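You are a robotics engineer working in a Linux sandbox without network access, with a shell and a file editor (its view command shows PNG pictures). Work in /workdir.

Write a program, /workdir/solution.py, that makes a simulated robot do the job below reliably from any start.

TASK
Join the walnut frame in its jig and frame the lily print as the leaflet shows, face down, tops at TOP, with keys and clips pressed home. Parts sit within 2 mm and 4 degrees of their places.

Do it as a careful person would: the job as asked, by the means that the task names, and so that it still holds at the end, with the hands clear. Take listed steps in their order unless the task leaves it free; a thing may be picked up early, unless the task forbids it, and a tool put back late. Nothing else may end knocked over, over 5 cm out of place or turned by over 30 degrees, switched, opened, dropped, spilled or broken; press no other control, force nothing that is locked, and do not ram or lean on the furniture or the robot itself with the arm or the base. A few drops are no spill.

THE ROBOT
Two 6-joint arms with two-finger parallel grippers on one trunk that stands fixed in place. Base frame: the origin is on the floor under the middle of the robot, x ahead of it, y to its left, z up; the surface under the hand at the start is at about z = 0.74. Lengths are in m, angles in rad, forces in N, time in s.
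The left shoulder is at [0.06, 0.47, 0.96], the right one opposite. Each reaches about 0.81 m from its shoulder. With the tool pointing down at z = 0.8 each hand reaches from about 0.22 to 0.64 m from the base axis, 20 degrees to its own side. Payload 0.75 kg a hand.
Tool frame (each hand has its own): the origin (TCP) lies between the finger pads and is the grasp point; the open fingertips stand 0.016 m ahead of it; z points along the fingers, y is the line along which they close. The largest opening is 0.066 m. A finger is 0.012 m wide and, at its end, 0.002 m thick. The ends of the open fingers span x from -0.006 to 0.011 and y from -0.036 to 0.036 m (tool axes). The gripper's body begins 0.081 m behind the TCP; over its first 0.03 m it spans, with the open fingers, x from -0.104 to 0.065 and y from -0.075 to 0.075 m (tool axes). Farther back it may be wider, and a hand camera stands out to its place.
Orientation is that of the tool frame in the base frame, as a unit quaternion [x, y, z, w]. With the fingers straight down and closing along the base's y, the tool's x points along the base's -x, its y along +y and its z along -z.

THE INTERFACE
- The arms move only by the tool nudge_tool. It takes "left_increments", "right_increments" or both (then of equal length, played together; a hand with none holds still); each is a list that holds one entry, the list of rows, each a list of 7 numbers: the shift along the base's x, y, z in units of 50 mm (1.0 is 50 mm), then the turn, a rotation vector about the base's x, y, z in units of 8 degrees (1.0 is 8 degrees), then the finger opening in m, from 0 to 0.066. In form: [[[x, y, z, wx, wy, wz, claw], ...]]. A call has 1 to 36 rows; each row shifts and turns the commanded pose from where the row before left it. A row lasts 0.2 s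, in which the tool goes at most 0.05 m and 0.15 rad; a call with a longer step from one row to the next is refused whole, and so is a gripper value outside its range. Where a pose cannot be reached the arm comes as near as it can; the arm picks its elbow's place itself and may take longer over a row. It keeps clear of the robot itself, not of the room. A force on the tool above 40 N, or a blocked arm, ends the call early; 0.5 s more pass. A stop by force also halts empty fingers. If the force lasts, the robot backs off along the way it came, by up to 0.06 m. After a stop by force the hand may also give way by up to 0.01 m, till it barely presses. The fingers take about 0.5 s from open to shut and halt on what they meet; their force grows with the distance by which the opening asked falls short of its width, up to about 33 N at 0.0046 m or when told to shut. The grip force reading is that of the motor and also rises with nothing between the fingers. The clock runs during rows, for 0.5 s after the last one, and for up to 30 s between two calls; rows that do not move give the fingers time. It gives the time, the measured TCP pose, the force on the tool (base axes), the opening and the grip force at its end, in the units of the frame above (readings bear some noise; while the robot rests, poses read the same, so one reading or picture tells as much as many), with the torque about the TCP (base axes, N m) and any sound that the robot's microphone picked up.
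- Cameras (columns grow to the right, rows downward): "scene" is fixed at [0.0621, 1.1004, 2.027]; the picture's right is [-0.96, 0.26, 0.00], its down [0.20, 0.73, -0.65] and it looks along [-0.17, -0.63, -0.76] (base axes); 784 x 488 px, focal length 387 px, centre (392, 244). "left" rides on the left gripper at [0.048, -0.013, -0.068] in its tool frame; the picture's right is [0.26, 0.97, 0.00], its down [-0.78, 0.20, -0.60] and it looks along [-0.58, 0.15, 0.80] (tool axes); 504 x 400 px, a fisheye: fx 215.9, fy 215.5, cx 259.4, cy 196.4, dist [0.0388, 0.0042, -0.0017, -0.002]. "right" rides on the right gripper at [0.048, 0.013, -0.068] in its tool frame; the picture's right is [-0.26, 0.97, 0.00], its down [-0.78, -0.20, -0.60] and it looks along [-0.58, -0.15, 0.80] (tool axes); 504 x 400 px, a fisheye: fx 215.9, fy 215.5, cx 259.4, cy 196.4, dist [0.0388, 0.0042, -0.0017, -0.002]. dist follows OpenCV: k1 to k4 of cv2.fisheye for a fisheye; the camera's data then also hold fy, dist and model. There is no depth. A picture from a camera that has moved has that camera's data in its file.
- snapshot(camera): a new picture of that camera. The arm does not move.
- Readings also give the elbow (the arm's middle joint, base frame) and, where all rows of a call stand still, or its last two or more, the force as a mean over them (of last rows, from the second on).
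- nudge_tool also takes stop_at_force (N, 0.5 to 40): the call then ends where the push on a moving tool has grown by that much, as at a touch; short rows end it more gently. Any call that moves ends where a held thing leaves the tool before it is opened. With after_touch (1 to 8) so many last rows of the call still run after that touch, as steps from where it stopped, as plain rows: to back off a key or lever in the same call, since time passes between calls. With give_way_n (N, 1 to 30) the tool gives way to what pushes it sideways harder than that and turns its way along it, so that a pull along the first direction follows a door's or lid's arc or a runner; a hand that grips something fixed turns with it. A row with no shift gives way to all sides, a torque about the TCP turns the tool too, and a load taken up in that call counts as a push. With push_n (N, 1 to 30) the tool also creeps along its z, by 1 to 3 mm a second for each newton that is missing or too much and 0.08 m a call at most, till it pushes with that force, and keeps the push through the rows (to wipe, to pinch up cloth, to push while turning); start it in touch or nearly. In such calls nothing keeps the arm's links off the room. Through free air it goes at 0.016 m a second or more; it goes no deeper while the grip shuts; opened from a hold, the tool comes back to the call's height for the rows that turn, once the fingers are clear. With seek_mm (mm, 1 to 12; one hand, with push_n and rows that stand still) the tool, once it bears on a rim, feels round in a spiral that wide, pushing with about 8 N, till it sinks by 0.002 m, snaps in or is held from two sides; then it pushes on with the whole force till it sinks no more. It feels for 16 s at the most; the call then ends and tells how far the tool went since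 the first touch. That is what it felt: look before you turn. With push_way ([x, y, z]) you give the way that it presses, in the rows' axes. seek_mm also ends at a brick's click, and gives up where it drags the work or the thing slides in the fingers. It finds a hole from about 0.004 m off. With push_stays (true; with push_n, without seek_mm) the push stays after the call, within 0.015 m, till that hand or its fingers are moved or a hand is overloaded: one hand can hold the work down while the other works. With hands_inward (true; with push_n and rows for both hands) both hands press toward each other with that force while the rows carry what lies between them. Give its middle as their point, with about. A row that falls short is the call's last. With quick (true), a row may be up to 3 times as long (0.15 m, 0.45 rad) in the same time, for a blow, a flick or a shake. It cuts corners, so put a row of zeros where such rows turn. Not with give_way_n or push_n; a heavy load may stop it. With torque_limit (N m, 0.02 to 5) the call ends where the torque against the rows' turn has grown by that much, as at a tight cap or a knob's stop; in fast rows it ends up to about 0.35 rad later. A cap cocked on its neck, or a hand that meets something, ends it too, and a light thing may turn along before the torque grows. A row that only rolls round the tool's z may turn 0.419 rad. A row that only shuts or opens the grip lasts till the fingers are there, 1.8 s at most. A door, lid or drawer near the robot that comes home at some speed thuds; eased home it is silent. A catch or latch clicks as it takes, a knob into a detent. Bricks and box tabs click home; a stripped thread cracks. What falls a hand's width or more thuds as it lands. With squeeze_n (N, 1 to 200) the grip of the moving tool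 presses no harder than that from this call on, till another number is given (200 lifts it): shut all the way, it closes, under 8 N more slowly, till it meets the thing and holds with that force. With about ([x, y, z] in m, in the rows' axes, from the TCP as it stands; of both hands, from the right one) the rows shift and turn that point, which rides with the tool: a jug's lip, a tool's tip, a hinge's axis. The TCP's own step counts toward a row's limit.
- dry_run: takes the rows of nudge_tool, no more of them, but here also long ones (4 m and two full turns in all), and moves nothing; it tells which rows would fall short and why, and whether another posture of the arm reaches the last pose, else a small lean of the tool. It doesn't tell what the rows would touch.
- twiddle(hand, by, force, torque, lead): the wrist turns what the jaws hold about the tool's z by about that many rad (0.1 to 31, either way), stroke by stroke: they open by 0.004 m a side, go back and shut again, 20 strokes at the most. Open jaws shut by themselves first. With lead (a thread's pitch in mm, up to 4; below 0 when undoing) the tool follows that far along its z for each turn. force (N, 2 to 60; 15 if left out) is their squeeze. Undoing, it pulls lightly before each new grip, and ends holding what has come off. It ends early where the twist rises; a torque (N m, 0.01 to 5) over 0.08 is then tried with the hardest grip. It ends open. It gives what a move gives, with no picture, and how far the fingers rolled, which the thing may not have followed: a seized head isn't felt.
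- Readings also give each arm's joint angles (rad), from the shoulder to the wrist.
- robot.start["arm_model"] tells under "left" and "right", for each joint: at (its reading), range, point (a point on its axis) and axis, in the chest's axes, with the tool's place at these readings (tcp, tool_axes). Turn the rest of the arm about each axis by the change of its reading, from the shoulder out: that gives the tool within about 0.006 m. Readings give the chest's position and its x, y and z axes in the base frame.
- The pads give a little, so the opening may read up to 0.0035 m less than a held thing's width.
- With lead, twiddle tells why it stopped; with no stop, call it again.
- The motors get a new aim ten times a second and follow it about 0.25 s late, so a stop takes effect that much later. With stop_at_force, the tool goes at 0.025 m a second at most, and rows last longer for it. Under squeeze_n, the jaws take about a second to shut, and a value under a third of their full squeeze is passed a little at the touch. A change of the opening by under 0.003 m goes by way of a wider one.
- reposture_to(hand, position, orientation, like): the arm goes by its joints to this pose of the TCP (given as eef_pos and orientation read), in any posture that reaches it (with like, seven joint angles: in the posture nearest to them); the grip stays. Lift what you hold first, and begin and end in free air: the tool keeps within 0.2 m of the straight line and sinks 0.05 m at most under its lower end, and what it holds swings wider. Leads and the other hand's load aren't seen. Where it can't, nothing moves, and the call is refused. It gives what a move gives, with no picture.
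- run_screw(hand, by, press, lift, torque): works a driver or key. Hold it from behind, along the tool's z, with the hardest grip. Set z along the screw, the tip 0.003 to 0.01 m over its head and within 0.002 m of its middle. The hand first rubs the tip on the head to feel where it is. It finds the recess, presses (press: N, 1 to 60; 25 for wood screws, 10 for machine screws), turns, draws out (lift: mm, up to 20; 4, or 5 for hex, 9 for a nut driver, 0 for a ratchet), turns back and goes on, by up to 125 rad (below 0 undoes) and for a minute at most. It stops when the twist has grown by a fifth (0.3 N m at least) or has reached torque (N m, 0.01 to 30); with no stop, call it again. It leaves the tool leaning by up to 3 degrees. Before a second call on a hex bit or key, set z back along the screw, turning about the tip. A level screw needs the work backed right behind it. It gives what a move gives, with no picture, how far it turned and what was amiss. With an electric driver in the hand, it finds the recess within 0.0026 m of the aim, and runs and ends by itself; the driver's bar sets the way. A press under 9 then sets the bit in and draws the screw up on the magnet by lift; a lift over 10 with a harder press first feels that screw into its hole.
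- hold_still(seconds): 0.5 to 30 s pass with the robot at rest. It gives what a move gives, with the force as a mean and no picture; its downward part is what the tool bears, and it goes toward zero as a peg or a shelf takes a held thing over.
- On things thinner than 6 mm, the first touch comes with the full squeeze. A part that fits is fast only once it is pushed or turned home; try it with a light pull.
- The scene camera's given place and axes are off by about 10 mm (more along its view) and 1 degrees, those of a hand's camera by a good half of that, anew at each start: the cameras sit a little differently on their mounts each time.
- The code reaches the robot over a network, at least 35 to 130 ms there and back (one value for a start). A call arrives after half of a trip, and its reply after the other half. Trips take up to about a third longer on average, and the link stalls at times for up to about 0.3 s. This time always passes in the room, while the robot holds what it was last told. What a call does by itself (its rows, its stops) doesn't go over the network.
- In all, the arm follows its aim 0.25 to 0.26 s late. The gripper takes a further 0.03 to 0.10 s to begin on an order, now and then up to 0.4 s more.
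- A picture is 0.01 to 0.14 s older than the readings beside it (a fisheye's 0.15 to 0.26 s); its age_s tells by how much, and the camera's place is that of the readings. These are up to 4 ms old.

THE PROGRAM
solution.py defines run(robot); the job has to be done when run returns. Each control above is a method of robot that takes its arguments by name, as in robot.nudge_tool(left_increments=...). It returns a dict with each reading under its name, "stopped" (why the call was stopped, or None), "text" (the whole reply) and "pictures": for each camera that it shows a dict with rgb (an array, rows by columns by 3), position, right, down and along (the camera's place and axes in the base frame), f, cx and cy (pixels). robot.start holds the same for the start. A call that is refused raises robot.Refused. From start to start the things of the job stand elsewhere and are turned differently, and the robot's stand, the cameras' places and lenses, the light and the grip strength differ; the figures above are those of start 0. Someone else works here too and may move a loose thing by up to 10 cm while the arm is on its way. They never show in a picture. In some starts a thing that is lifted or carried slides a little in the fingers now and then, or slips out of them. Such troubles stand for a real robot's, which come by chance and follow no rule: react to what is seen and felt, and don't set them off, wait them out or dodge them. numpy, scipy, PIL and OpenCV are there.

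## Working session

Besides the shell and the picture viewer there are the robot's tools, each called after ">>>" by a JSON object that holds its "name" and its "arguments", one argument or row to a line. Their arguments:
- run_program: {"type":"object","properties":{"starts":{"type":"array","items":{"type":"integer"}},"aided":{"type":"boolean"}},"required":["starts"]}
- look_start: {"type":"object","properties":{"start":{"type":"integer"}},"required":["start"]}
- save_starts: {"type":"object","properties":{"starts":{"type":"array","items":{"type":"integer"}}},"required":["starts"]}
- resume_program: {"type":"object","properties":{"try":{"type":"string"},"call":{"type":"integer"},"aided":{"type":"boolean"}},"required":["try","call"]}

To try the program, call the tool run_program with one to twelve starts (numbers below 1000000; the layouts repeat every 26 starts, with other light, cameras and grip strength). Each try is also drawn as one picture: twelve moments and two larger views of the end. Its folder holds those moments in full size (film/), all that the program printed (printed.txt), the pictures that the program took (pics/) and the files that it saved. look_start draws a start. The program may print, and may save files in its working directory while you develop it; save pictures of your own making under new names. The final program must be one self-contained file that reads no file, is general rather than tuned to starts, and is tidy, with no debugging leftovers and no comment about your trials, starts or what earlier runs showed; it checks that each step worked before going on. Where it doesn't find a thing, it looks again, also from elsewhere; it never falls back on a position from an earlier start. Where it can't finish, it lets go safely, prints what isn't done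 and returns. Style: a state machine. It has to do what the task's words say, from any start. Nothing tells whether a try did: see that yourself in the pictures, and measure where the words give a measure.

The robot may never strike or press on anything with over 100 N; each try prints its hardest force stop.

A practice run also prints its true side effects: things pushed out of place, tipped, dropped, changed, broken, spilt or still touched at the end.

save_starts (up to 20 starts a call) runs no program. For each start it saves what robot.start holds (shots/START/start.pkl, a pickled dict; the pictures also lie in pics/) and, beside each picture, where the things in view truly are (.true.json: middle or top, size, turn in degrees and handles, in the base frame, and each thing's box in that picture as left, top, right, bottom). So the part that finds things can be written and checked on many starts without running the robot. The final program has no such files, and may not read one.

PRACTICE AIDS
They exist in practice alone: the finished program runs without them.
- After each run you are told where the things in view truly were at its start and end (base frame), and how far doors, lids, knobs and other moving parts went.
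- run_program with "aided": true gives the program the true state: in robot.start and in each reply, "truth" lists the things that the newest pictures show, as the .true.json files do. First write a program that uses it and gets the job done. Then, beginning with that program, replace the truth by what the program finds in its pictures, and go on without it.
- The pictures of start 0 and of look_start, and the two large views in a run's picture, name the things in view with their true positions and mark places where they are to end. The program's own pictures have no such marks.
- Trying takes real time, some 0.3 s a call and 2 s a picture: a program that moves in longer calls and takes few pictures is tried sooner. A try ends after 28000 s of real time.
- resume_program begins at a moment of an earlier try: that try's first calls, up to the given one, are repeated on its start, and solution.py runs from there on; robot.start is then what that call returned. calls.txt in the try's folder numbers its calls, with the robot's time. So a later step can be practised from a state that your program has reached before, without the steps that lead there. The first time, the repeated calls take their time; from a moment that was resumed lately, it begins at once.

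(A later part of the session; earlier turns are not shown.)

View /workdir/v/a.png

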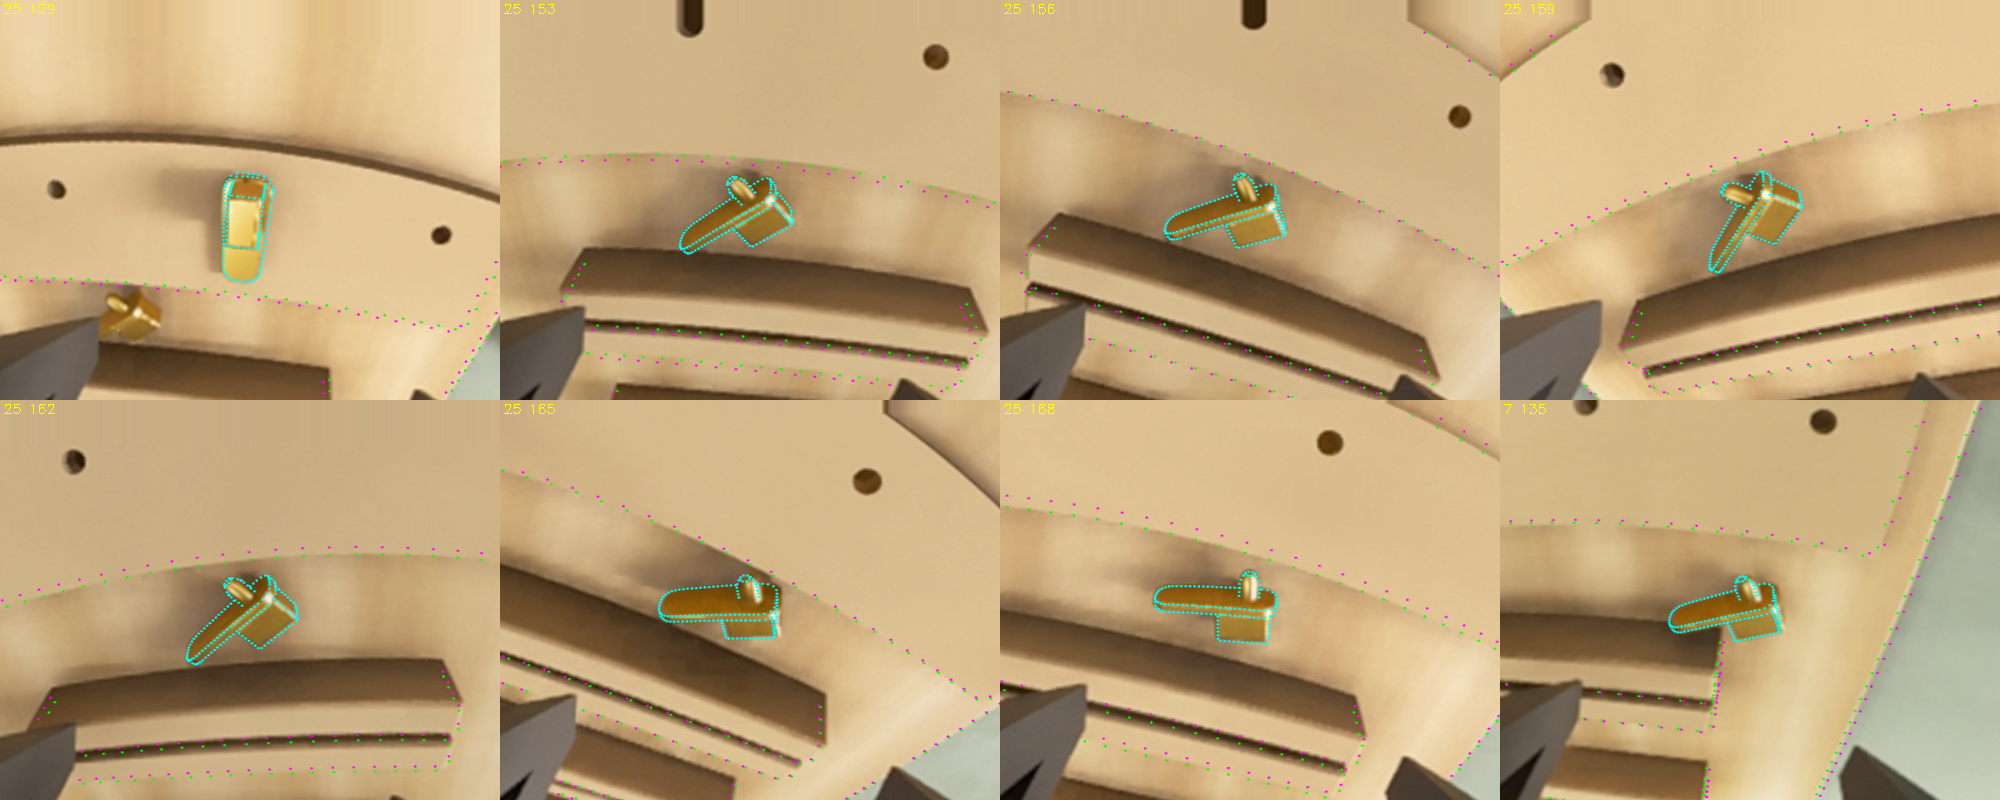

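```bash
cd /workdir; ls; wc -l src/*.py; cat mk.sh; cat ed.py
```

```text
__pycache__
bak_src_031
bak_src_033
cal.pkl
cal2.pkl
cal3.pkl
clipposes.pkl
ed.py
exp
fitfing.py
keyposes.pkl
lay.py
lay2.py
lay3.py
m1.txt
m2.txt
m3.txt
mk.sh
mock.py
mounts.pkl
off.py
p1.py
p2.py
p3.py
p4.py
p5.py
pics
runs
sf.py
shapefit.py
sheet.py
shots
sm.py
solution.py
src
start0
t1.py
t10.py
t11.py
t12.py
t13.py
t14.py
t15.py
t16.py
t17.py
t18.py
t19.py
t2.py
t20.py
t21.py
t22.py
t23.py
t24.py
t25.py
t26.py
t27.py
t28.py
t29.py
t3.py
t30.py
t31.py
t32.py
t33.py
t34.py
t35.py
t36.py
t37.py
t38.py
t39.py
t4.py
t40.py
t41.py
t42.py
t43.py
t44.py
t45.py
t46.py
t47.py
t48.py
t49.py
t5.py
t50.py
t51.py
t52.py
t53.py
t54.py
t55.py
t6.py
t60.py
t61.py
t62.py
t63.py
t64.py
t65.py
t66.py
t67.py
t68.py
t69.py
t7.py
t70.py
t71.py
t72.py
t73.py
t74.py
t75.py
t8.py
t9.py
tools.py
tr.py
v
   165 src/a_kin.py
   215 src/b_shape.py
   348 src/c_vision.py
   284 src/d_arm.py
   196 src/e_plan.py
   222 src/f_find.py
   362 src/g_bench.py
   437 src/h_job.py
   167 src/i_run.py
  2396 total
#!/bin/bash
cd /workdir; cat src/*.py exp/devlog.py "$@" > solution.py; python3 -m py_compile solution.py
import re
class Ed:
    def __init__(s,f): s.f='/workdir/'+(f if '/' in f else 'src/'+f);s.s=open(s.f).read()
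    def __enter__(s): return s
    def __exit__(s,*a):
        if a[0] is None: open(s.f,'w').write(s.s)
    def r(s,a,b):
        assert a in s.s,('missing',s.f,a[:80]);s.s=s.s.replace(a,b)
    def d(s,name,new):
        m=re.search(r'^( *)(def|class) %s\b.*?(?=^\1[^\s)]|^[^\s)]|\Z)'%name,s.s,re.S|re.M);assert m,name
        old=m.group(0);tail=old[len(old.rstrip('\n')):];s.s=s.s[:m.start()]+(new.strip('\n')+tail if new else '')+s.s[m.end():]
```

```bash
cd /workdir; cat src/a_kin.py src/b_shape.py
```

```text
from collections import Counter, namedtuple
from contextlib import suppress
from enum import Enum
from functools import cached_property
from itertools import islice, product, starmap

import cv2
import numpy as np
from scipy.linalg import block_diag
from scipy.spatial import ConvexHull
from scipy.spatial.transform import Rotation

HANDS = ("left", "right")
X, Y, Z = np.eye(3)


# ---------------------------------------------------------------- geometry

def unit(v):
    v = np.asarray(v, float)
    return v / np.maximum(np.linalg.norm(v, axis=-1, keepdims=True), 1e-12)


def norm(v):
    return float(np.linalg.norm(v))


def rot(vector):
    return cv2.Rodrigues(np.asarray(vector, float))[0]


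def rotvec(matrix):
    return Rotation.from_matrix(matrix[:3, :3]).as_rotvec()


def turn(axis, degrees):
    return rot(unit(axis) * np.radians(degrees))


def pose(position=(0, 0, 0), rotation=None):
    T = np.eye(4)
    T[:3, 3] = position
    if rotation is not None:
        T[:3, :3] = rotation
    return T


def inv(T):
    return pose(-T[:3, :3].T @ T[:3, 3], T[:3, :3].T)


def apply(T, points):
    return np.asarray(points, float) @ T[:3, :3].T + T[:3, 3]


def shifted(T, by):
    return pose(T[:3, 3] + np.asarray(by, float), T[:3, :3])


def nudged(T, by):
    """The pose shifted by by[:3] and turned about its own origin by by[3:]."""
    return pose(T[:3, 3] + by[:3], rot(by[3:]) @ T[:3, :3])


def difference(A, B):
    """The nudge that takes B to A."""
    return np.r_[A[:3, 3] - B[:3, 3], rotvec(A[:3, :3] @ B[:3, :3].T)]


def heading(T):
    return np.degrees(np.arctan2(T[1, 0], T[0, 0]))


def flat(x, y, z, degrees=0.0):
    return pose((x, y, z), turn(Z, degrees))


def levelled(T, height):
    return flat(*T[:2, 3], height, heading(T))


def angle(a, b):
    return float(np.degrees(np.arccos(np.clip(unit(a) @ unit(b), -1, 1))))


def turned_about(T, point, rotation):
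    return pose(point + rotation @ (T[:3, 3] - point), rotation @ T[:3, :3])


def between(A, B, t):
    return pose(A[:3, 3] + t * (B[:3, 3] - A[:3, 3]),
                rot(t * rotvec(B[:3, :3] @ A[:3, :3].T)) @ A[:3, :3])


def gap(A, B):
    """Distance (m) and angle (degrees) between two poses."""
    return norm(A[:3, 3] - B[:3, 3]), np.degrees(norm(rotvec(A[:3, :3] @ B[:3, :3].T)))


def tool_axes(along, closing):
    """Tool orientation with the fingers along one direction, closing along another."""
    z = unit(along)
    y = unit(np.asarray(closing, float) - z * np.dot(z, closing))
    return np.column_stack([np.cross(y, z), y, z])


# -------------------------------------------------------------- kinematics

class Kinematics:
    """Closed-form model of one arm: waist, shoulder, elbow and a spherical wrist."""

    UPPER, FORE, TOOL, KINK = 0.30585, 0.300, 0.1998, 0.19595

    def __init__(self, hand, start):
        model = start["arm_model"][hand]
        self.side = 1.0 if hand == "right" else -1.0
        self.shoulder = np.round(np.array(start["chest position"]) + model["point"][1], 3)
        self.limits = np.delete(np.array(model["range"]), 2, axis=0)

    def frames(self, q):
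        """Tool pose, and a point on and the direction of each joint's axis."""
        s = self.side
        waist = rot(Z * q[0] * s)
        elbow = self.shoulder + waist @ rot(Y * (q[1] + self.KINK)) @ Z * self.UPPER
        fore = waist @ rot(Y * (q[1] + q[2]))
        wrist = elbow + fore[:, 2] * self.FORE
        rolled = fore @ rot(Z * q[3] * s)
        bent = rolled @ rot(Y * q[4])
        tool = pose(wrist + bent[:, 2] * self.TOOL, bent @ rot(Z * q[5] * s))
        points = np.array([self.shoulder, self.shoulder, elbow, wrist, wrist, wrist])
        axes = np.array([Z * s, waist[:, 1], waist[:, 1], fore[:, 2] * s, rolled[:, 1], bent[:, 2] * s])
        return tool, points, axes

    def forward(self, q):
        return self.frames(q)[0]

    def jacobian(self, q):
        tool, points, axes = self.frames(q)
        return np.vstack([np.cross(axes, tool[:3, 3] - points).T, axes.T])

    def loads(self, q):
        """Torque of the links' weight about each joint."""
        tool, points, axes = self.frames(q)
        torques = np.zeros(6)
        for weight, centre, joints in ((7.7, 0.34 * points[1] + 0.66 * points[2], 2),
                                       (7.2, 0.38 * points[2] + 0.62 * points[3], 3),
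                                       (7.4, 0.5 * points[3] + 0.5 * tool[:3, 3], 5)):
            lever = centre - points[:joints]
            torques[:joints] += weight * (axes[:joints, 1] * lever[:, 0] - axes[:joints, 0] * lever[:, 1])
        return torques

    def inverse(self, T):
        """Joint angles for a tool pose, elbow up; None where it is out of reach."""
        d = T[:3, 3] - T[:3, 2] * self.TOOL - self.shoulder
        cosine = (d @ d - self.UPPER ** 2 - self.FORE ** 2) / (2 * self.UPPER * self.FORE)
        if abs(cosine) > 1:
            return None
        bend = np.arccos(cosine)
        azimuth = np.arctan2(d[1], d[0])
        lean = np.arctan2(np.hypot(d[0], d[1]), d[2])
        lean -= np.arctan2(self.FORE * np.sin(bend), self.UPPER + self.FORE * cosine)
        W = (rot(Z * azimuth) @ rot(Y * (lean + bend))).T @ T[:3, :3]
        return np.array([azimuth * self.side, lean - self.KINK, bend + self.KINK,
                         np.arctan2(W[1, 2], W[0, 2]) * self.side, np.arccos(np.clip(W[2, 2], -1, 1)),
                         np.arctan2(W[2, 1], -W[2, 0]) * self.side])


# ------------------------------------------------------------------ shapes

MM = 1e-3


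class Shape:
    """A rigid body made of convex solids (corners in mm), with points along its edges."""

    def __init__(self, solids, step, floor=-np.inf, tint=None):
        self.tint, self.floor = tint, floor * MM
        self.corners = [np.array(solid, float) * MM for solid in solids]
        self.vertices = np.vstack(self.corners)
        self.low, self.high = self.vertices.min(axis=0), self.vertices.max(axis=0)
        self.middle, self.radius = (self.low + self.high) / 2, norm(self.high - self.low) / 2
        hulls = [ConvexHull(corners) for corners in self.corners]
        planes = [np.unique(np.round(hull.equations, 7) + 0.0, axis=0) for hull in hulls]
        self.stack = np.stack([np.resize(p, (max(map(len, planes)), 4)) for p in planes])
        points, tangents, faces, self.wires = [], [], [], []
        for hull in hulls:
            first = len(points)
            for i, triangle in enumerate(hull.simplices):
                for k, j in enumerate(hull.neighbors[i]):
                    normals = hull.equations[[i, j], :3]
                    if j < i or normals[0] @ normals[1] > 0.9999:
                        continue
                    a, b = hull.points[np.delete(triangle, k)]
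                    count = int(round(norm(b - a) / (step * MM)))
                    points += [a + (b - a) * (n + 0.5) / count for n in range(count)]
                    tangents += [unit(b - a)] * count
                    faces += [normals] * count
            self.wires.append(np.vstack([hull.points] + points[first:]))
        points, tangents, faces = np.array(points), np.array(tangents), np.array(faces)
        across = np.cross(tangents, faces[:, 0])
        filled = np.mean([self.depth(points + 0.1 * MM * (np.cos(t) * faces[:, 0] + np.sin(t) * across)) > 0
                          for t in (np.arange(36) + 0.37) * np.pi / 18], axis=0)
        keep = filled < 0.45
        skin = np.vstack([self.vertices, points[keep]])
        self.skin = skin[np.unique(np.round(skin / (max(step, 2) * MM)), axis=0, return_index=True)[1]]
        self.points, self.tangents, self.faces = points[keep], tangents[keep], faces[keep]
        self.blunt = filled[keep] > 0.34

    def with_rims(self, outlines, height):
        """Adds the rims of holes in an upper face to the edges; their outlines run anticlockwise."""
        for outline in map(np.array, outlines):
            corners = np.c_[outline, np.full(len(outline), height)] * MM
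            for a, b in zip(corners, np.roll(corners, -1, axis=0)):
                count = int(norm(b - a) / (1.5 * MM)) + 1
                self.points = np.vstack([self.points, np.linspace(a, b, 2 * count + 1)[1::2]])
                self.tangents = np.vstack([self.tangents, [unit(b - a)] * count])
                self.faces = np.vstack([self.faces, [[Z, np.cross(Z, unit(b - a))]] * count])
                self.blunt = np.r_[self.blunt, np.zeros(count, bool)]
        return self

    @cached_property
    def surface(self):
        """Points a millimetre apart just under the surface of a small body."""
        grid = np.stack(np.meshgrid(*[np.linspace(a + 0.5 * MM, b - 0.5 * MM, round((b - a) / (1.1 * MM)))
                                      for a, b in zip(self.low, self.high)]), axis=-1).reshape(-1, 3)
        depth = self.depth(grid)
        return grid[(depth > 0.1 * MM) & (depth < 1.3 * MM)]

    def depth(self, points):
        """How deep points lie in the body; outside, about minus their distance."""
        return -(self.stack[..., :3] @ points.T + self.stack[..., 3:]).max(axis=1).min(axis=0)

    def distance(self, points, limit):
        """About how far the nearest of the points is from the body, up to a limit."""
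        near = points[((points > self.low - limit) & (points < self.high + limit)).all(axis=1)]
        return min(limit, -self.depth(near).max()) if len(near) else limit

    def hides(self, eye, points, margin=-0.05 * MM):
        """Which of the points the body (grown by margin) hides from the eye."""
        height = (self.stack[..., :3] @ eye + self.stack[..., 3] - margin)[..., None]
        slope = self.stack[..., :3] @ (points - eye).T
        t = -height / np.where(np.abs(slope) < 1e-12, 1e-12, slope)
        enter = np.where(slope <= -1e-12, t, 0).max(axis=1, initial=0)
        leave = np.where(slope > -1e-12, t, 1).min(axis=1, initial=1)
        return (enter < leave).any(axis=0)

    def edges_seen(self, eye, upright):
        """Indices of the edge points in view, and which of them lie on an outline."""
        facing = np.einsum("nfk,nk->nf", self.faces, unit(eye - self.points))
        outline = facing.min(axis=1) < 0
        shadowed = upright & (self.points[:, 2] <= self.floor)    # the edges on which a body stands are blurred
        index = np.flatnonzero((facing.max(axis=1) > 0) & (outline | ~self.blunt) & ~shadowed)
        index = index[~self.hides(eye, self.points[index])]
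        return index, outline[index]


def prism(outline, bottom, top):
    return [(x, y, z) for x, y in outline for z in (bottom, top)]


def block(x0, x1, y0, y1, z0, z1, chamfer=0.0):
    corners = prism([(x0, y0), (x1, y0), (x1, y1), (x0, y1)], z0, z1 - chamfer)
    if chamfer:
        corners += [(x, y, z1) for x in (x0 + chamfer, x1 - chamfer) for y in (y0 + chamfer, y1 - chamfer)]
    return corners


def arc(x, y, radius, degrees):
    return [(x + radius * np.cos(a), y + radius * np.sin(a)) for a in np.radians(degrees)]


def fourfold(figures):
    """The figures, each repeated at the four quarter turns about z."""
    return [figure @ turn(Z, degrees)[:figure.shape[1], :figure.shape[1]]
            for figure in map(np.array, figures) for degrees in (0, 90, 180, 270)]


def jig_solids():
    """Base, middle platform and the four corner fences; TOP is on the -x side."""
    return [block(-135, 135, -135, 135, 0, 16, 1), block(-70.5, 70.5, -70.5, 70.5, 16, 23.3, 0.5),
            *fourfold([block(109, 121, -121, -46.5, 16, 30, 2.6), block(109, 121, 46.5, 121, 16, 30, 2.6)])]


def frame_solids():
    """The four rails as they lie in the jig."""
    return fourfold([prism([(outer, outer), (outer, -outer), (inner, inner), (inner, -inner)], 16, top)
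                     for outer, inner, top in ((107.5, 80.5, 40), (80.5, 73.5, 31))])


def rail_solids():
    """A rail along x, back up, lip toward +y, with a half dovetail in each mitre."""
    along, inward = np.array([-1, 1]) / 2 ** 0.5, np.array([-1, -1]) / 2 ** 0.5
    waist = [np.array([91.5, -1]) + s * 3.2 * along for s in (-1, 1)]
    tail = [np.array([91.5, -1]) + s * 6.4 * along + 9.2 * inward for s in (-1, 1)]
    outer, wall, lip = (107.5, -17), (80.5, 10), (73.5, 17)
    mirror = np.array([-1, 1])
    solids = [prism([outer, wall, wall * mirror, outer * mirror], 0, 8),
              prism([wall, lip, lip * mirror, wall * mirror], 0, 15),
              block(-tail[1][0], tail[1][0], -17, 10, 8, 24)]
    for side in (1, mirror):
        for outline in ([(tail[1][0], -17), (tail[0][0], -17), tail[0], tail[1]],
                        [(tail[0][0], -17), outer, waist[0], tail[0]],
                        [tail[1], waist[1], wall, (tail[1][0], 10)]):
            solids.append(prism(np.array(outline) * side, 8, 24))
    return solids


def key_solids():
    """A bow tie along x, about its middle, with a lead-in at its foot."""
    return [prism([(0, 3), (0, -3), (s * 8.85, 5.9), (s * 8.85, -5.9)], -5, 7.9)
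            + [(0, 2.1, -7.9), (0, -2.1, -7.9), (s * 8.05, 4.9, -7.9), (s * 8.05, -4.9, -7.9)] for s in (1, -1)]


def clip_solids():
    """Plate with its tongue toward +x, grip block and pin, about the pin's root."""
    quarter, ring = np.linspace(0, 90, 4), np.arange(0, 360, 45)
    half = arc(-3.5, 2.3, 3.4, quarter + 90) + arc(20, 1.2, 3.8, quarter)
    return [prism(half + [(x, -y) for x, y in half], 0, 2.1), block(-5.7, 7.4, -3.7, 3.7, 2.1, 11.1),
            prism(arc(0, 0, 2.5, ring), -4.6, 0) + [(x, y, -7) for x, y in arc(0, 0, 1.3, ring)]]


SLOTS = (2, 65, 129.5)


def board_solids():
    """The sheet board with its clip holder and the ribs of its three slots."""
    ribs = [block(slot + side - 4, slot + side + 4, -60, 60, 11, 33, 0.5) for slot in SLOTS for side in (-6, 6)]
    return [block(-155, 155, -110, 110, 0, 11, 0.5), block(-88.3, -45.4, -95, 95, 11, 19.5, 0.5)] + ribs


def sheet(thickness):
    """A sheet lying face down, its top toward -x."""
    return Shape([block(-79.5, 79.5, -79.5, 79.5, -thickness / 2, thickness / 2)], 3, tint="new")


def finger_solids(side):
    """One finger of the shut gripper, in the tool frame."""
    blade = block(-1.3, 8.5, -0.2, 1.8, 16.3, 16.45) + [(-29, 7, -60), (-29, 20, -60), (23.5, 7, -60),
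                                                       (20.5, 29, -45), (23.5, 29, -60)]
    root = [(x, y, z) for x, z in arc(20, -52, 11, (85, 60, 35, 10)) + [(31, -66)] for y in (8.5, 30.5)]
    root += [(-29, 7, -55), (-29, 6, -90), (-29, 33, -90)]
    return [np.array(solid) * (1, side, 1) for solid in (blade, root)]


JIG = Shape(jig_solids(), 6, floor=1)
HOLE = np.array(arc(0, 0, 2.65, range(0, 360, 15)))
BOW_TIE = np.array([(0, -3.1), (9.2, -6.2), (9.2, 6.2), (0, 3.1), (-9.2, 6.2), (-9.2, -6.2)])
RAIL = Shape(rail_solids(), 2, floor=1, tint="walnut").with_rims([HOLE - (0, 3.5)], 24)
FRAME = Shape(frame_solids(), 4, floor=17, tint="walnut").with_rims(
    fourfold([HOLE + (94, 0), BOW_TIE @ turn(Z, 45)[:2, :2] + 91.5]), 40)
KEY = Shape(key_solids(), 1.2, tint="red")
KEY_STUBS = [Shape([prism(BOW_TIE[BOW_TIE[:, 0] * side >= 0], 8, 8 + proud) for side in (1, -1)], 4, tint="red")
             for proud in (0.5, 3, 6, 9, 12)]
CLIP = Shape(clip_solids(), 1.2, tint="brass")
SOCKETS = {KEY: Shape([[(x, y, 8) for x, y in BOW_TIE if x * side >= 0] + [(0, 0, 7)] for side in (1, -1)],
                      1, floor=7.999, tint="dark"),
           CLIP: Shape([[(x, y, 0) for x, y in HOLE] + [(0, 0, -1)]], 0.6, floor=-0.001, tint="dark")}
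BOARD = Shape(board_solids(), 6, floor=1)
TRAY = Shape([block(-130, 130, -120, 120, 0, 11, 0.5)], 6, floor=1)
SHEETS = PANE, PRINT, BACK = sheet(2), sheet(3), sheet(3.5)
FINGERS = {side: Shape(finger_solids(side), 4) for side in (1, -1)}
PALM = Shape([block(-22, 22, -77, 77, -120, -80), block(-106, -22, -27, 27, -145, -96),
              block(22, 67, -32, 32, -105, -68), block(-35, 35, -35, 35, -235, -120)], 10)
TIP = np.array([3.6, 0, 16.45]) * MM
WIDE_OPEN = 0.066
TABLE = 0.74


class Body:
    """A thing on the bench, or in a hand if its pose is given in the tool frame."""

    def __init__(self, shape, at):
        self.shape, self.pose = shape, at

    def __iter__(self):
        return iter((self.shape, self.pose))

    @property
    def middle(self):
        return apply(self.pose, self.shape.middle)
```

```bash
cd /workdir; cat src/c_vision.py
```

```text
# ------------------------------------------------------------------ vision

class Lens:
    """A hand camera's fisheye."""

    def __init__(self, picture):
        self.focal = np.array([picture["f"], picture["fy"]])
        self.centre = np.array([picture["cx"], picture["cy"]])
        self.terms = np.r_[np.array(picture["dist"])[::-1], 1.0]
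        rows, columns = picture["rgb"].shape[:2]
        self.grid = np.stack(np.meshgrid(np.arange(columns), np.arange(rows)), axis=-1)
        self.field = (np.linalg.norm(self.grid - self.centre, axis=-1) < 0.48 * columns).astype(np.float32)
        self.field[:3] = self.field[-3:] = self.field[:, :3] = self.field[:, -3:] = 0

    def project(self, points):
        radius = np.hypot(points[..., 0], points[..., 1]) + 1e-12
        theta = np.arctan2(radius, points[..., 2])
        bent = theta * np.polyval(self.terms, np.minimum(theta, 1.45) ** 2)
        return points[..., :2] * (bent / radius)[..., None] * self.focal + self.centre

    def rays(self, pixels):
        plane = (np.asarray(pixels, float) - self.centre) / self.focal
        theta = bent = np.linalg.norm(plane, axis=-1, keepdims=True) + 1e-12
        for _ in range(5):
            theta = bent / np.polyval(self.terms, theta ** 2)
        return np.concatenate([plane * np.sin(theta) / bent, np.cos(theta)], axis=-1)


def sample(image, pixels, smooth=cv2.INTER_LINEAR):
    """The image's values at fractional pixels; zero outside it."""
    shape = pixels.shape[:-1] + image.shape[2:]
    if not pixels.size:
        return np.zeros(shape, np.float32)
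    grid = pixels.reshape(len(pixels), -1, 2).astype(np.float32)
    return cv2.remap(image, grid, None, smooth).reshape(shape)


def blur(image, sigma):
    return cv2.GaussianBlur(image.astype(np.float32), (0, 0), sigma)


def grown(mask, pixels):
    return cv2.dilate(mask.astype(np.uint8), cv2.getStructuringElement(cv2.MORPH_ELLIPSE, (2 * pixels + 1,) * 2)) > 0


def find_edges(image, pixels, normals, reach, favour=None):
    """Offset along each normal to the best edge within reach, and its strength (0 for none)."""
    steps = np.arange(-reach - 1, reach + 1.01, 0.5)
    line = pixels[:, None] + steps[:, None] * normals[:, None]
    beside = (normals[:, ::-1] * (1, -1))[:, None]
    profile = sum(sample(image, line + side * beside, cv2.INTER_CUBIC) for side in (-1, 0, 1)) / 3
    change = profile[:, 2:] - profile[:, :-2]
    strength = np.linalg.norm(change, axis=2) / 3 ** 0.5
    inner = strength[:, 1:-1]
    merit = inner * (inner > strength[:, :-2]) * (inner >= strength[:, 2:]) * np.exp(-(steps[2:-2] / reach) ** 2)
    if favour is not None:
        merit = merit * favour(line[:, 2:-2], change[:, 1:-1])
    rows, best = np.arange(len(pixels)), merit.argmax(axis=1)
    before, peak, after = (strength[rows, best + k] for k in range(3))
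    offset = steps[best + 2] + np.clip(0.25 * (before - after) / np.minimum(before - 2 * peak + after, -1e-6), -1, 1)
    return offset, np.where((merit[rows, best] > 0) & (peak > 2), peak, 0)


class View:
    """One picture of a hand camera, with the arm's posture at that moment."""

    def __init__(self, rgb, arm):
        self.rgb, self.arm, self.lens = rgb, arm, arm.lens
        self.joints, self.width = arm.joints, arm.width
        self.image = blur(255 * (rgb / np.float32(255)) ** 0.75, 0.7)
        self.logs = np.log(blur(rgb, 0.7) + 4)
        self.locate()

    def locate(self):
        """Takes the camera's pose, and what the fingers cover, from the arm's calibration."""
        self.tool, self.tints = self.arm.tool_at(self.joints), {}
        self.camera = self.tool @ self.arm.mount
        self.fingers = [(FINGERS[side], self.tool @ pose(Y * side * self.width / 2)) for side in (1, -1)]
        self.clear = self.lens.field * ~grown(self.cover(self.fingers), 2)

    def pixels(self, points):
        return self.lens.project(apply(inv(self.camera), points))

    def rays(self, pixels):
        return self.lens.rays(pixels) @ self.camera[:3, :3].T

    def on_level(self, pixels, height):
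        rays = self.rays(pixels)
        return self.camera[:3, 3] + rays * (height - self.camera[2, 3]) / np.minimum(rays[..., 2:], -1e-3)

    def sees(self, points, hiders=()):
        seen = sample(self.lens.field, self.pixels(points)) > 0.99
        for other, at in [*self.fingers, *hiders]:
            seen[seen] = ~other.hides(apply(inv(at), self.camera[:3, 3]), apply(inv(at), points[seen]), 0.8 * MM)
        return seen

    def cover(self, bodies):
        """The pixels that the (shape, pose) pairs cover."""
        mask = np.zeros(self.rgb.shape[:2], np.uint8)
        for shape, T in bodies:
            for wire in shape.wires:
                outline = cv2.convexHull(np.round(self.pixels(apply(T, wire)) * 16).astype(np.int32))
                cv2.fillConvexPoly(mask, outline, 1, shift=4)
        return mask > 0

    def colour(self, shape, T):
        shown = self.cover([(shape, T)]) & (self.clear > 0)
        return np.median(self.logs[shown], axis=0) if shown.any() else self.arm.cast

    def set_cast(self, cast):
        self.arm.cast, self.tints = np.float32(cast), {}

    def tint(self, name):
        """How much each pixel looks like the named material, from 0 to 1."""
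        if name not in self.tints:
            logs = self.logs - self.arm.cast
            self.tints[name] = TINTS[name](logs[..., 0] - logs[..., 1], logs[..., 1] - logs[..., 2], logs[..., 0])
        return self.tints[name]

    def allow_glare(self, name, point):
        """Counts the white glare around a point as the named material."""
        sight = point - self.camera[:3, 3]
        near = self.rays(self.lens.grid) @ unit(sight) > np.cos(0.02 / norm(sight))
        self.tints[name] = np.maximum(self.tint(name), self.tint("glare") * near)

    def overlap(self, shape, T):
        """How well a small part's silhouette agrees with the patch of its tint, from 0 to 1."""
        cover = self.cover([(shape, T)])
        drawn, seen = cover * self.clear, self.tint(shape.tint) * grown(cover, 12) * self.clear
        return float(np.minimum(drawn, seen).sum() / (np.maximum(drawn, seen).sum() + 10))

    def compare(self, earlier):
        """Gives the tint "new" to what was not in an earlier picture from the same place."""
        change = blur(self.logs - earlier.logs, 0.7)
        change -= np.median(change[self.clear > 0], axis=0)
        light = change.mean(axis=2)
        new = ramp(np.linalg.norm(change - light[..., None], axis=2) + 0.3 * np.maximum(light, -0.3 * light), 0.06, 0.16)
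        self.tints["new"] = cv2.morphologyEx(new, cv2.MORPH_OPEN, np.ones((5, 5), np.uint8))

    def edge_points(self, shape, T, hiders=()):
        """The shape's edge points in view: indices, pixels, outward normals and outline flags."""
        index, outline = shape.edges_seen(apply(inv(T), self.camera[:3, 3]), T[2, 2] > 0.5)
        points = apply(T, shape.points[index])
        seen = self.sees(points, hiders)
        index, outline, points = index[seen], outline[seen], points[seen]
        pixels = self.pixels(points)
        normals = unit(self.pixels(points + 1e-4 * shape.tangents[index] @ T[:3, :3].T) - pixels)[:, ::-1] * (1, -1)
        outward = self.pixels(points + 1e-4 * shape.faces[index].sum(axis=1) @ T[:3, :3].T) - pixels
        return index, pixels, normals * np.where((outward * normals).sum(axis=1) < 0, -1, 1)[:, None], outline

    def slopes(self, points, normals):
        """Pixels gained along each normal per metre of the point's shift along x, y and z."""
        pixels = self.pixels(points)
        return np.stack([((self.pixels(points + 1e-5 * axis) - pixels) * normals).sum(axis=1) / 1e-5
                         for axis in (X, Y, Z)], axis=1)


def ramp(values, none, full):
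    return np.clip((values - none) / (full - none), 0, 1).astype(np.float32)


# From log(R / G), log(G / B) and log(R), each taken relative to the jig's pale wood.
TINTS = {
    "wood": lambda red, yellow, light: ramp(red, -0.17, -0.08),
    "bench": lambda red, yellow, light: ramp(red, -0.08, -0.17) * ramp(light, -1.3, -0.9),
    "walnut": lambda red, yellow, light: (ramp(red - 0.7 * yellow - 0.05 * light, 0.07, 0.15) * ramp(red, -0.12, -0.02)
                                          * ramp(red - yellow, 0.55, 0.4) * ramp(light, -2.2, -1.7)),
    "glare": lambda red, yellow, light: ramp(red, -0.04, -0.09) * ramp(light, 0.02, 0.07),
    "dark": lambda red, yellow, light: ramp(light, -0.5, -2.5),
    "red": lambda red, yellow, light: ramp(red - 0.8 * yellow, 0.3, 0.48) * ramp(light, -2.2, -1.7),
    "brass": lambda red, yellow, light: (ramp(yellow - 1.3 * red, 0.1, 0.3) * ramp(yellow, 0, 0.15)
                                         * ramp(red, -0.25, -0.15) * ramp(light, -2.0, -1.4)),
}


class Fit:
    """A shape's pose, refined on the edges in some views.

    spread holds how far the pose may stray from the guess along and about the axes of a frame;
    slack is how far the cameras may be off from one another."""

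    def __init__(self, shape, guess, views, spread, reaches, hiders=(), tint=None, axes=None, slack=0.7 * MM):
        self.pose = guess
        axes = np.kron(np.eye(2), np.eye(3) if axes is None else axes[:3, :3])
        prior = np.eye(6 + 3 * len(views)) / (slack if len(views) > 1 else 1e-7) ** 2
        prior[:6, :6] = axes @ np.diag(1 / np.square(spread)) @ axes.T
        drifts = np.zeros((len(views), 3))
        for reach in reaches:
            parts = [self.measure(shape, view, drift, reach, hiders, tint) for view, drift in zip(views, drifts)]
            offsets, weights = (np.concatenate([part[k] for part in parts]) for k in (1, 2))
            J = np.hstack([np.vstack([part[0] for part in parts]), block_diag(*[part[0][:, :3] for part in parts])])
            strayed = np.r_[difference(self.pose, guess), drifts.ravel()]
            step = np.zeros(len(prior))
            for scale in (0.7, 0.4, 0.3):
                weighted = J.T * 2 * weights / (1 + ((offsets - J @ step) / (scale * reach)) ** 2)
                step = np.linalg.solve(weighted @ J + prior, weighted @ offsets - prior @ strayed)
            self.pose, drifts = nudged(self.pose, step[:6]), drifts + step[6:].reshape(-1, 3)
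        self.covariance = np.linalg.inv(weighted @ J + prior)[:6, :6]
        self.count = len(offsets)
        self.support = float(np.sum(np.minimum(2 * weights, 1) * np.exp(-((offsets - J @ step) / 0.7) ** 2)))
        self.score = self.support / (self.count + 5)

    def measure(self, shape, view, drift, reach, hiders, tint):
        T = shifted(self.pose, drift)
        index, pixels, normals, outline = view.edge_points(shape, T, hiders)

        def tinted(line, _):
            inside, outside = (sample(view.tint(tint), line + side * normals[:, None]) for side in (-1.5, 1.5))
            return 0.05 + 0.25 * inside + np.maximum(inside - outside, 0) * outline[:, None]

        offsets, strength = find_edges(view.image, pixels, normals, reach, tinted if tint else None)
        points = apply(T, shape.points[index])
        slopes = view.slopes(points, normals)
        weights = np.minimum(strength / 8, 1)
        return np.hstack([slopes, np.cross(points - T[:3, 3], slopes)]), offsets, weights


def spread(across, up, tilt, spin):
    """Standard deviations for a fit: across and along z in mm, about the other axes and about z in degrees."""
    return np.r_[across * MM, across * MM, up * MM, np.radians([tilt, tilt, spin])]


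class Chart:
    """A grid on a level plane, onto which views are laid."""

    def __init__(self, middle, half, cell):
        self.cell = cell
        steps = np.arange(-round(half / cell), round(half / cell) + 1) * cell
        self.points = np.stack(np.meshgrid(steps, steps, [0.0], indexing="ij"), axis=-1)[:, :, 0] + middle

    def lay(self, views, tint):
        """From -1 where the views agree that a cell lacks the tint, to 1 where they agree that it has it."""
        total, weight = 0, 0.2
        for view in views:
            pixels = view.pixels(self.points)
            seen = sample(view.clear, pixels)
            total, weight = total + (2 * sample(view.tint(tint), pixels) - 1) * seen, weight + seen
        return total / weight

    def under(self, bodies, margin=0):
        """The cells that lie within the bodies' bounds."""
        covered = np.zeros(self.points.shape[:2], bool)
        for shape, T in bodies:
            local = apply(inv(T), self.points)[..., :2]
            covered |= ((local > shape.low[:2] - margin) & (local < shape.high[:2] + margin)).all(axis=-1)
        return covered

    def search(self, values, pattern, half, headings, count, apart):
        """The best places for a pattern, a function of its own x and y, as (merit, pose)."""
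        steps = np.arange(-round(half / self.cell), round(half / self.cell) + 1) * self.cell
        x, y = np.meshgrid(steps, steps, indexing="ij")
        merits = np.array([cv2.filter2D(values.astype(np.float32), -1,
                                        pattern(x * np.cos(a) + y * np.sin(a), y * np.cos(a) - x * np.sin(a)),
                                        borderType=cv2.BORDER_CONSTANT) for a in np.radians(headings)])
        best, found = merits.max(axis=0), []
        for _ in range(count):
            cell = np.unravel_index(best.argmax(), best.shape)
            T = flat(*self.points[cell], headings[merits[:, cell[0], cell[1]].argmax()])
            found.append((float(best[cell]), T))
            best[(np.abs(apply(inv(T), self.points)[..., :2]) < apart).all(axis=-1)] = -np.inf
        return found


def rim_pattern(length, width, inner, outer):
    """Favours a band inside a rectangle's edge over a band around it."""
    def pattern(x, y):
        out = np.maximum(np.abs(x) - length / 2, np.abs(y) - width / 2)
        inside, around = (out <= 0) & (out > -inner), (out > 0) & (out < outer)
        return inside / inside.sum() - around / around.sum()
    return pattern


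def align_slab(view, shape, guess):
    """Draws a wooden slab's outline onto the border between wood and bench."""
    corners = shape.corners[0]
    half, top = corners.max(axis=0)[:2], corners[:, 2].max()
    side = np.linspace(-1, 1, 25)
    ring = np.vstack([np.c_[side, side * 0 + s][:, ::order] for s in (-1, 1) for order in (1, -1)])
    wood = (2 * view.tint("wood") - 1) * view.clear
    scale, eye = np.r_[[0.01] * 3, [0.05] * 3], view.camera[:3, 3]

    def placed(x):
        return shifted(turned_about(guess, eye, rot(x[3:] * scale[3:])), x[:3] * scale[:3])

    x = np.zeros(6)
    for sigma, band in ((6, 0.011), (3, 0.006), (1.5, 0.003)):
        soft = blur(wood, sigma)
        rings = np.array([np.c_[ring * (half + out), np.full(len(ring), z)]
                          for out, z in ((-band, top), (band, top), (band, 0))])

        def misses(x):
            inside, above, below = sample(soft, view.pixels(apply(placed(x), rings)))
            return np.r_[np.sqrt(2.2 - inside + np.minimum(above, below)), 0.8 * x]

        for _ in range(8):
            here = misses(x)
            J = np.stack([(misses(x + step) - misses(x - step)) / (0.08 * sigma) for step in 0.04 * sigma * np.eye(6)], 1)
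            step = -np.linalg.solve(J.T @ J, J.T @ here)
            x = min((x + share * step for share in (0, 0.15, 0.4, 1)), key=lambda x: norm(misses(x)))
    return placed(x)


FINGER_EDGES = np.array([[(-1.25, -0.18, 16.45), (-27.32, 7.05, -55)],
                         [(-1.25, -0.18, 16.45), (8.45, -0.18, 16.45)],
                         [(8.45, 1.82, 16.45), (18.54, 24.61, -35)]]) * MM


def fit_mount(views, stated):
    """The camera's true pose on the gripper, from the fingers' outlines, with its information matrix."""
    lens = views[0].lens
    counts = (22, 7, 22)
    along = np.vstack([np.linspace(a, b, n + 2)[1:-1] for (a, b), n in zip(FINGER_EDGES, counts)])
    tangents = np.repeat(unit(FINGER_EDGES[:, 1] - FINGER_EDGES[:, 0]), counts, axis=0)
    core = np.c_[np.full(len(along), TIP[0]), np.zeros(len(along)), np.minimum(along[:, 2], 0)]

    def both(mount, points, width):
        points = points + Y * width / 2
        return lens.project(apply(inv(mount), np.vstack([points, points * (1, -1, 1)])))

    def outline(mount, width):
        pixels = both(mount, along, width)
        normals = unit(both(mount, along + 1e-4 * tangents, width) - pixels)[:, ::-1] * (1, -1)
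        return pixels, normals * np.sign(((pixels - both(mount, core, width)) * normals).sum(axis=1))[:, None]

    light = blur(np.mean([np.log(view.rgb.max(axis=2) + 10.0) for view in views
                          if abs(view.width - views[0].width) < MM], axis=0), 1.5)

    def contrast(mount):
        pixels, normals = outline(mount, views[0].width)
        return np.clip(sample(light, pixels + 3 * normals) - sample(light, pixels - 3 * normals), -0.5, 0.5).sum()

    steps = np.arange(-14, 14.1, 2) * MM
    mount = max((shifted(stated, by) for by in list(product(steps, repeat=3))[::2]), key=contrast)
    prior = np.diag(1 / spread(5, 5, 0.4, 0.4) ** 2)
    for reach in (7, 5, 4, 3, 2, 1.5, 1.5):
        information, pull = prior.copy(), -prior @ difference(mount, stated)
        for view in views:
            pixels, normals = outline(mount, view.width)
            offsets, strength = find_edges(view.image, pixels, normals, reach, lambda _, change: change.sum(axis=2) > 0)
            J = np.stack([((both(nudged(mount, step), along, view.width) - pixels) * normals).sum(axis=1) / 1e-6
                          for step in 1e-6 * np.eye(6)], axis=1)
            usable = (strength > 5) & (sample(lens.field, pixels) > 0.99)
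            weighted = J.T * usable * 4 / len(views) / (1 + (offsets / (0.3 * reach)) ** 2)
            information, pull = information + weighted @ J, pull + weighted @ offsets
        mount = nudged(mount, np.linalg.solve(information, pull))
    return mount, information
```

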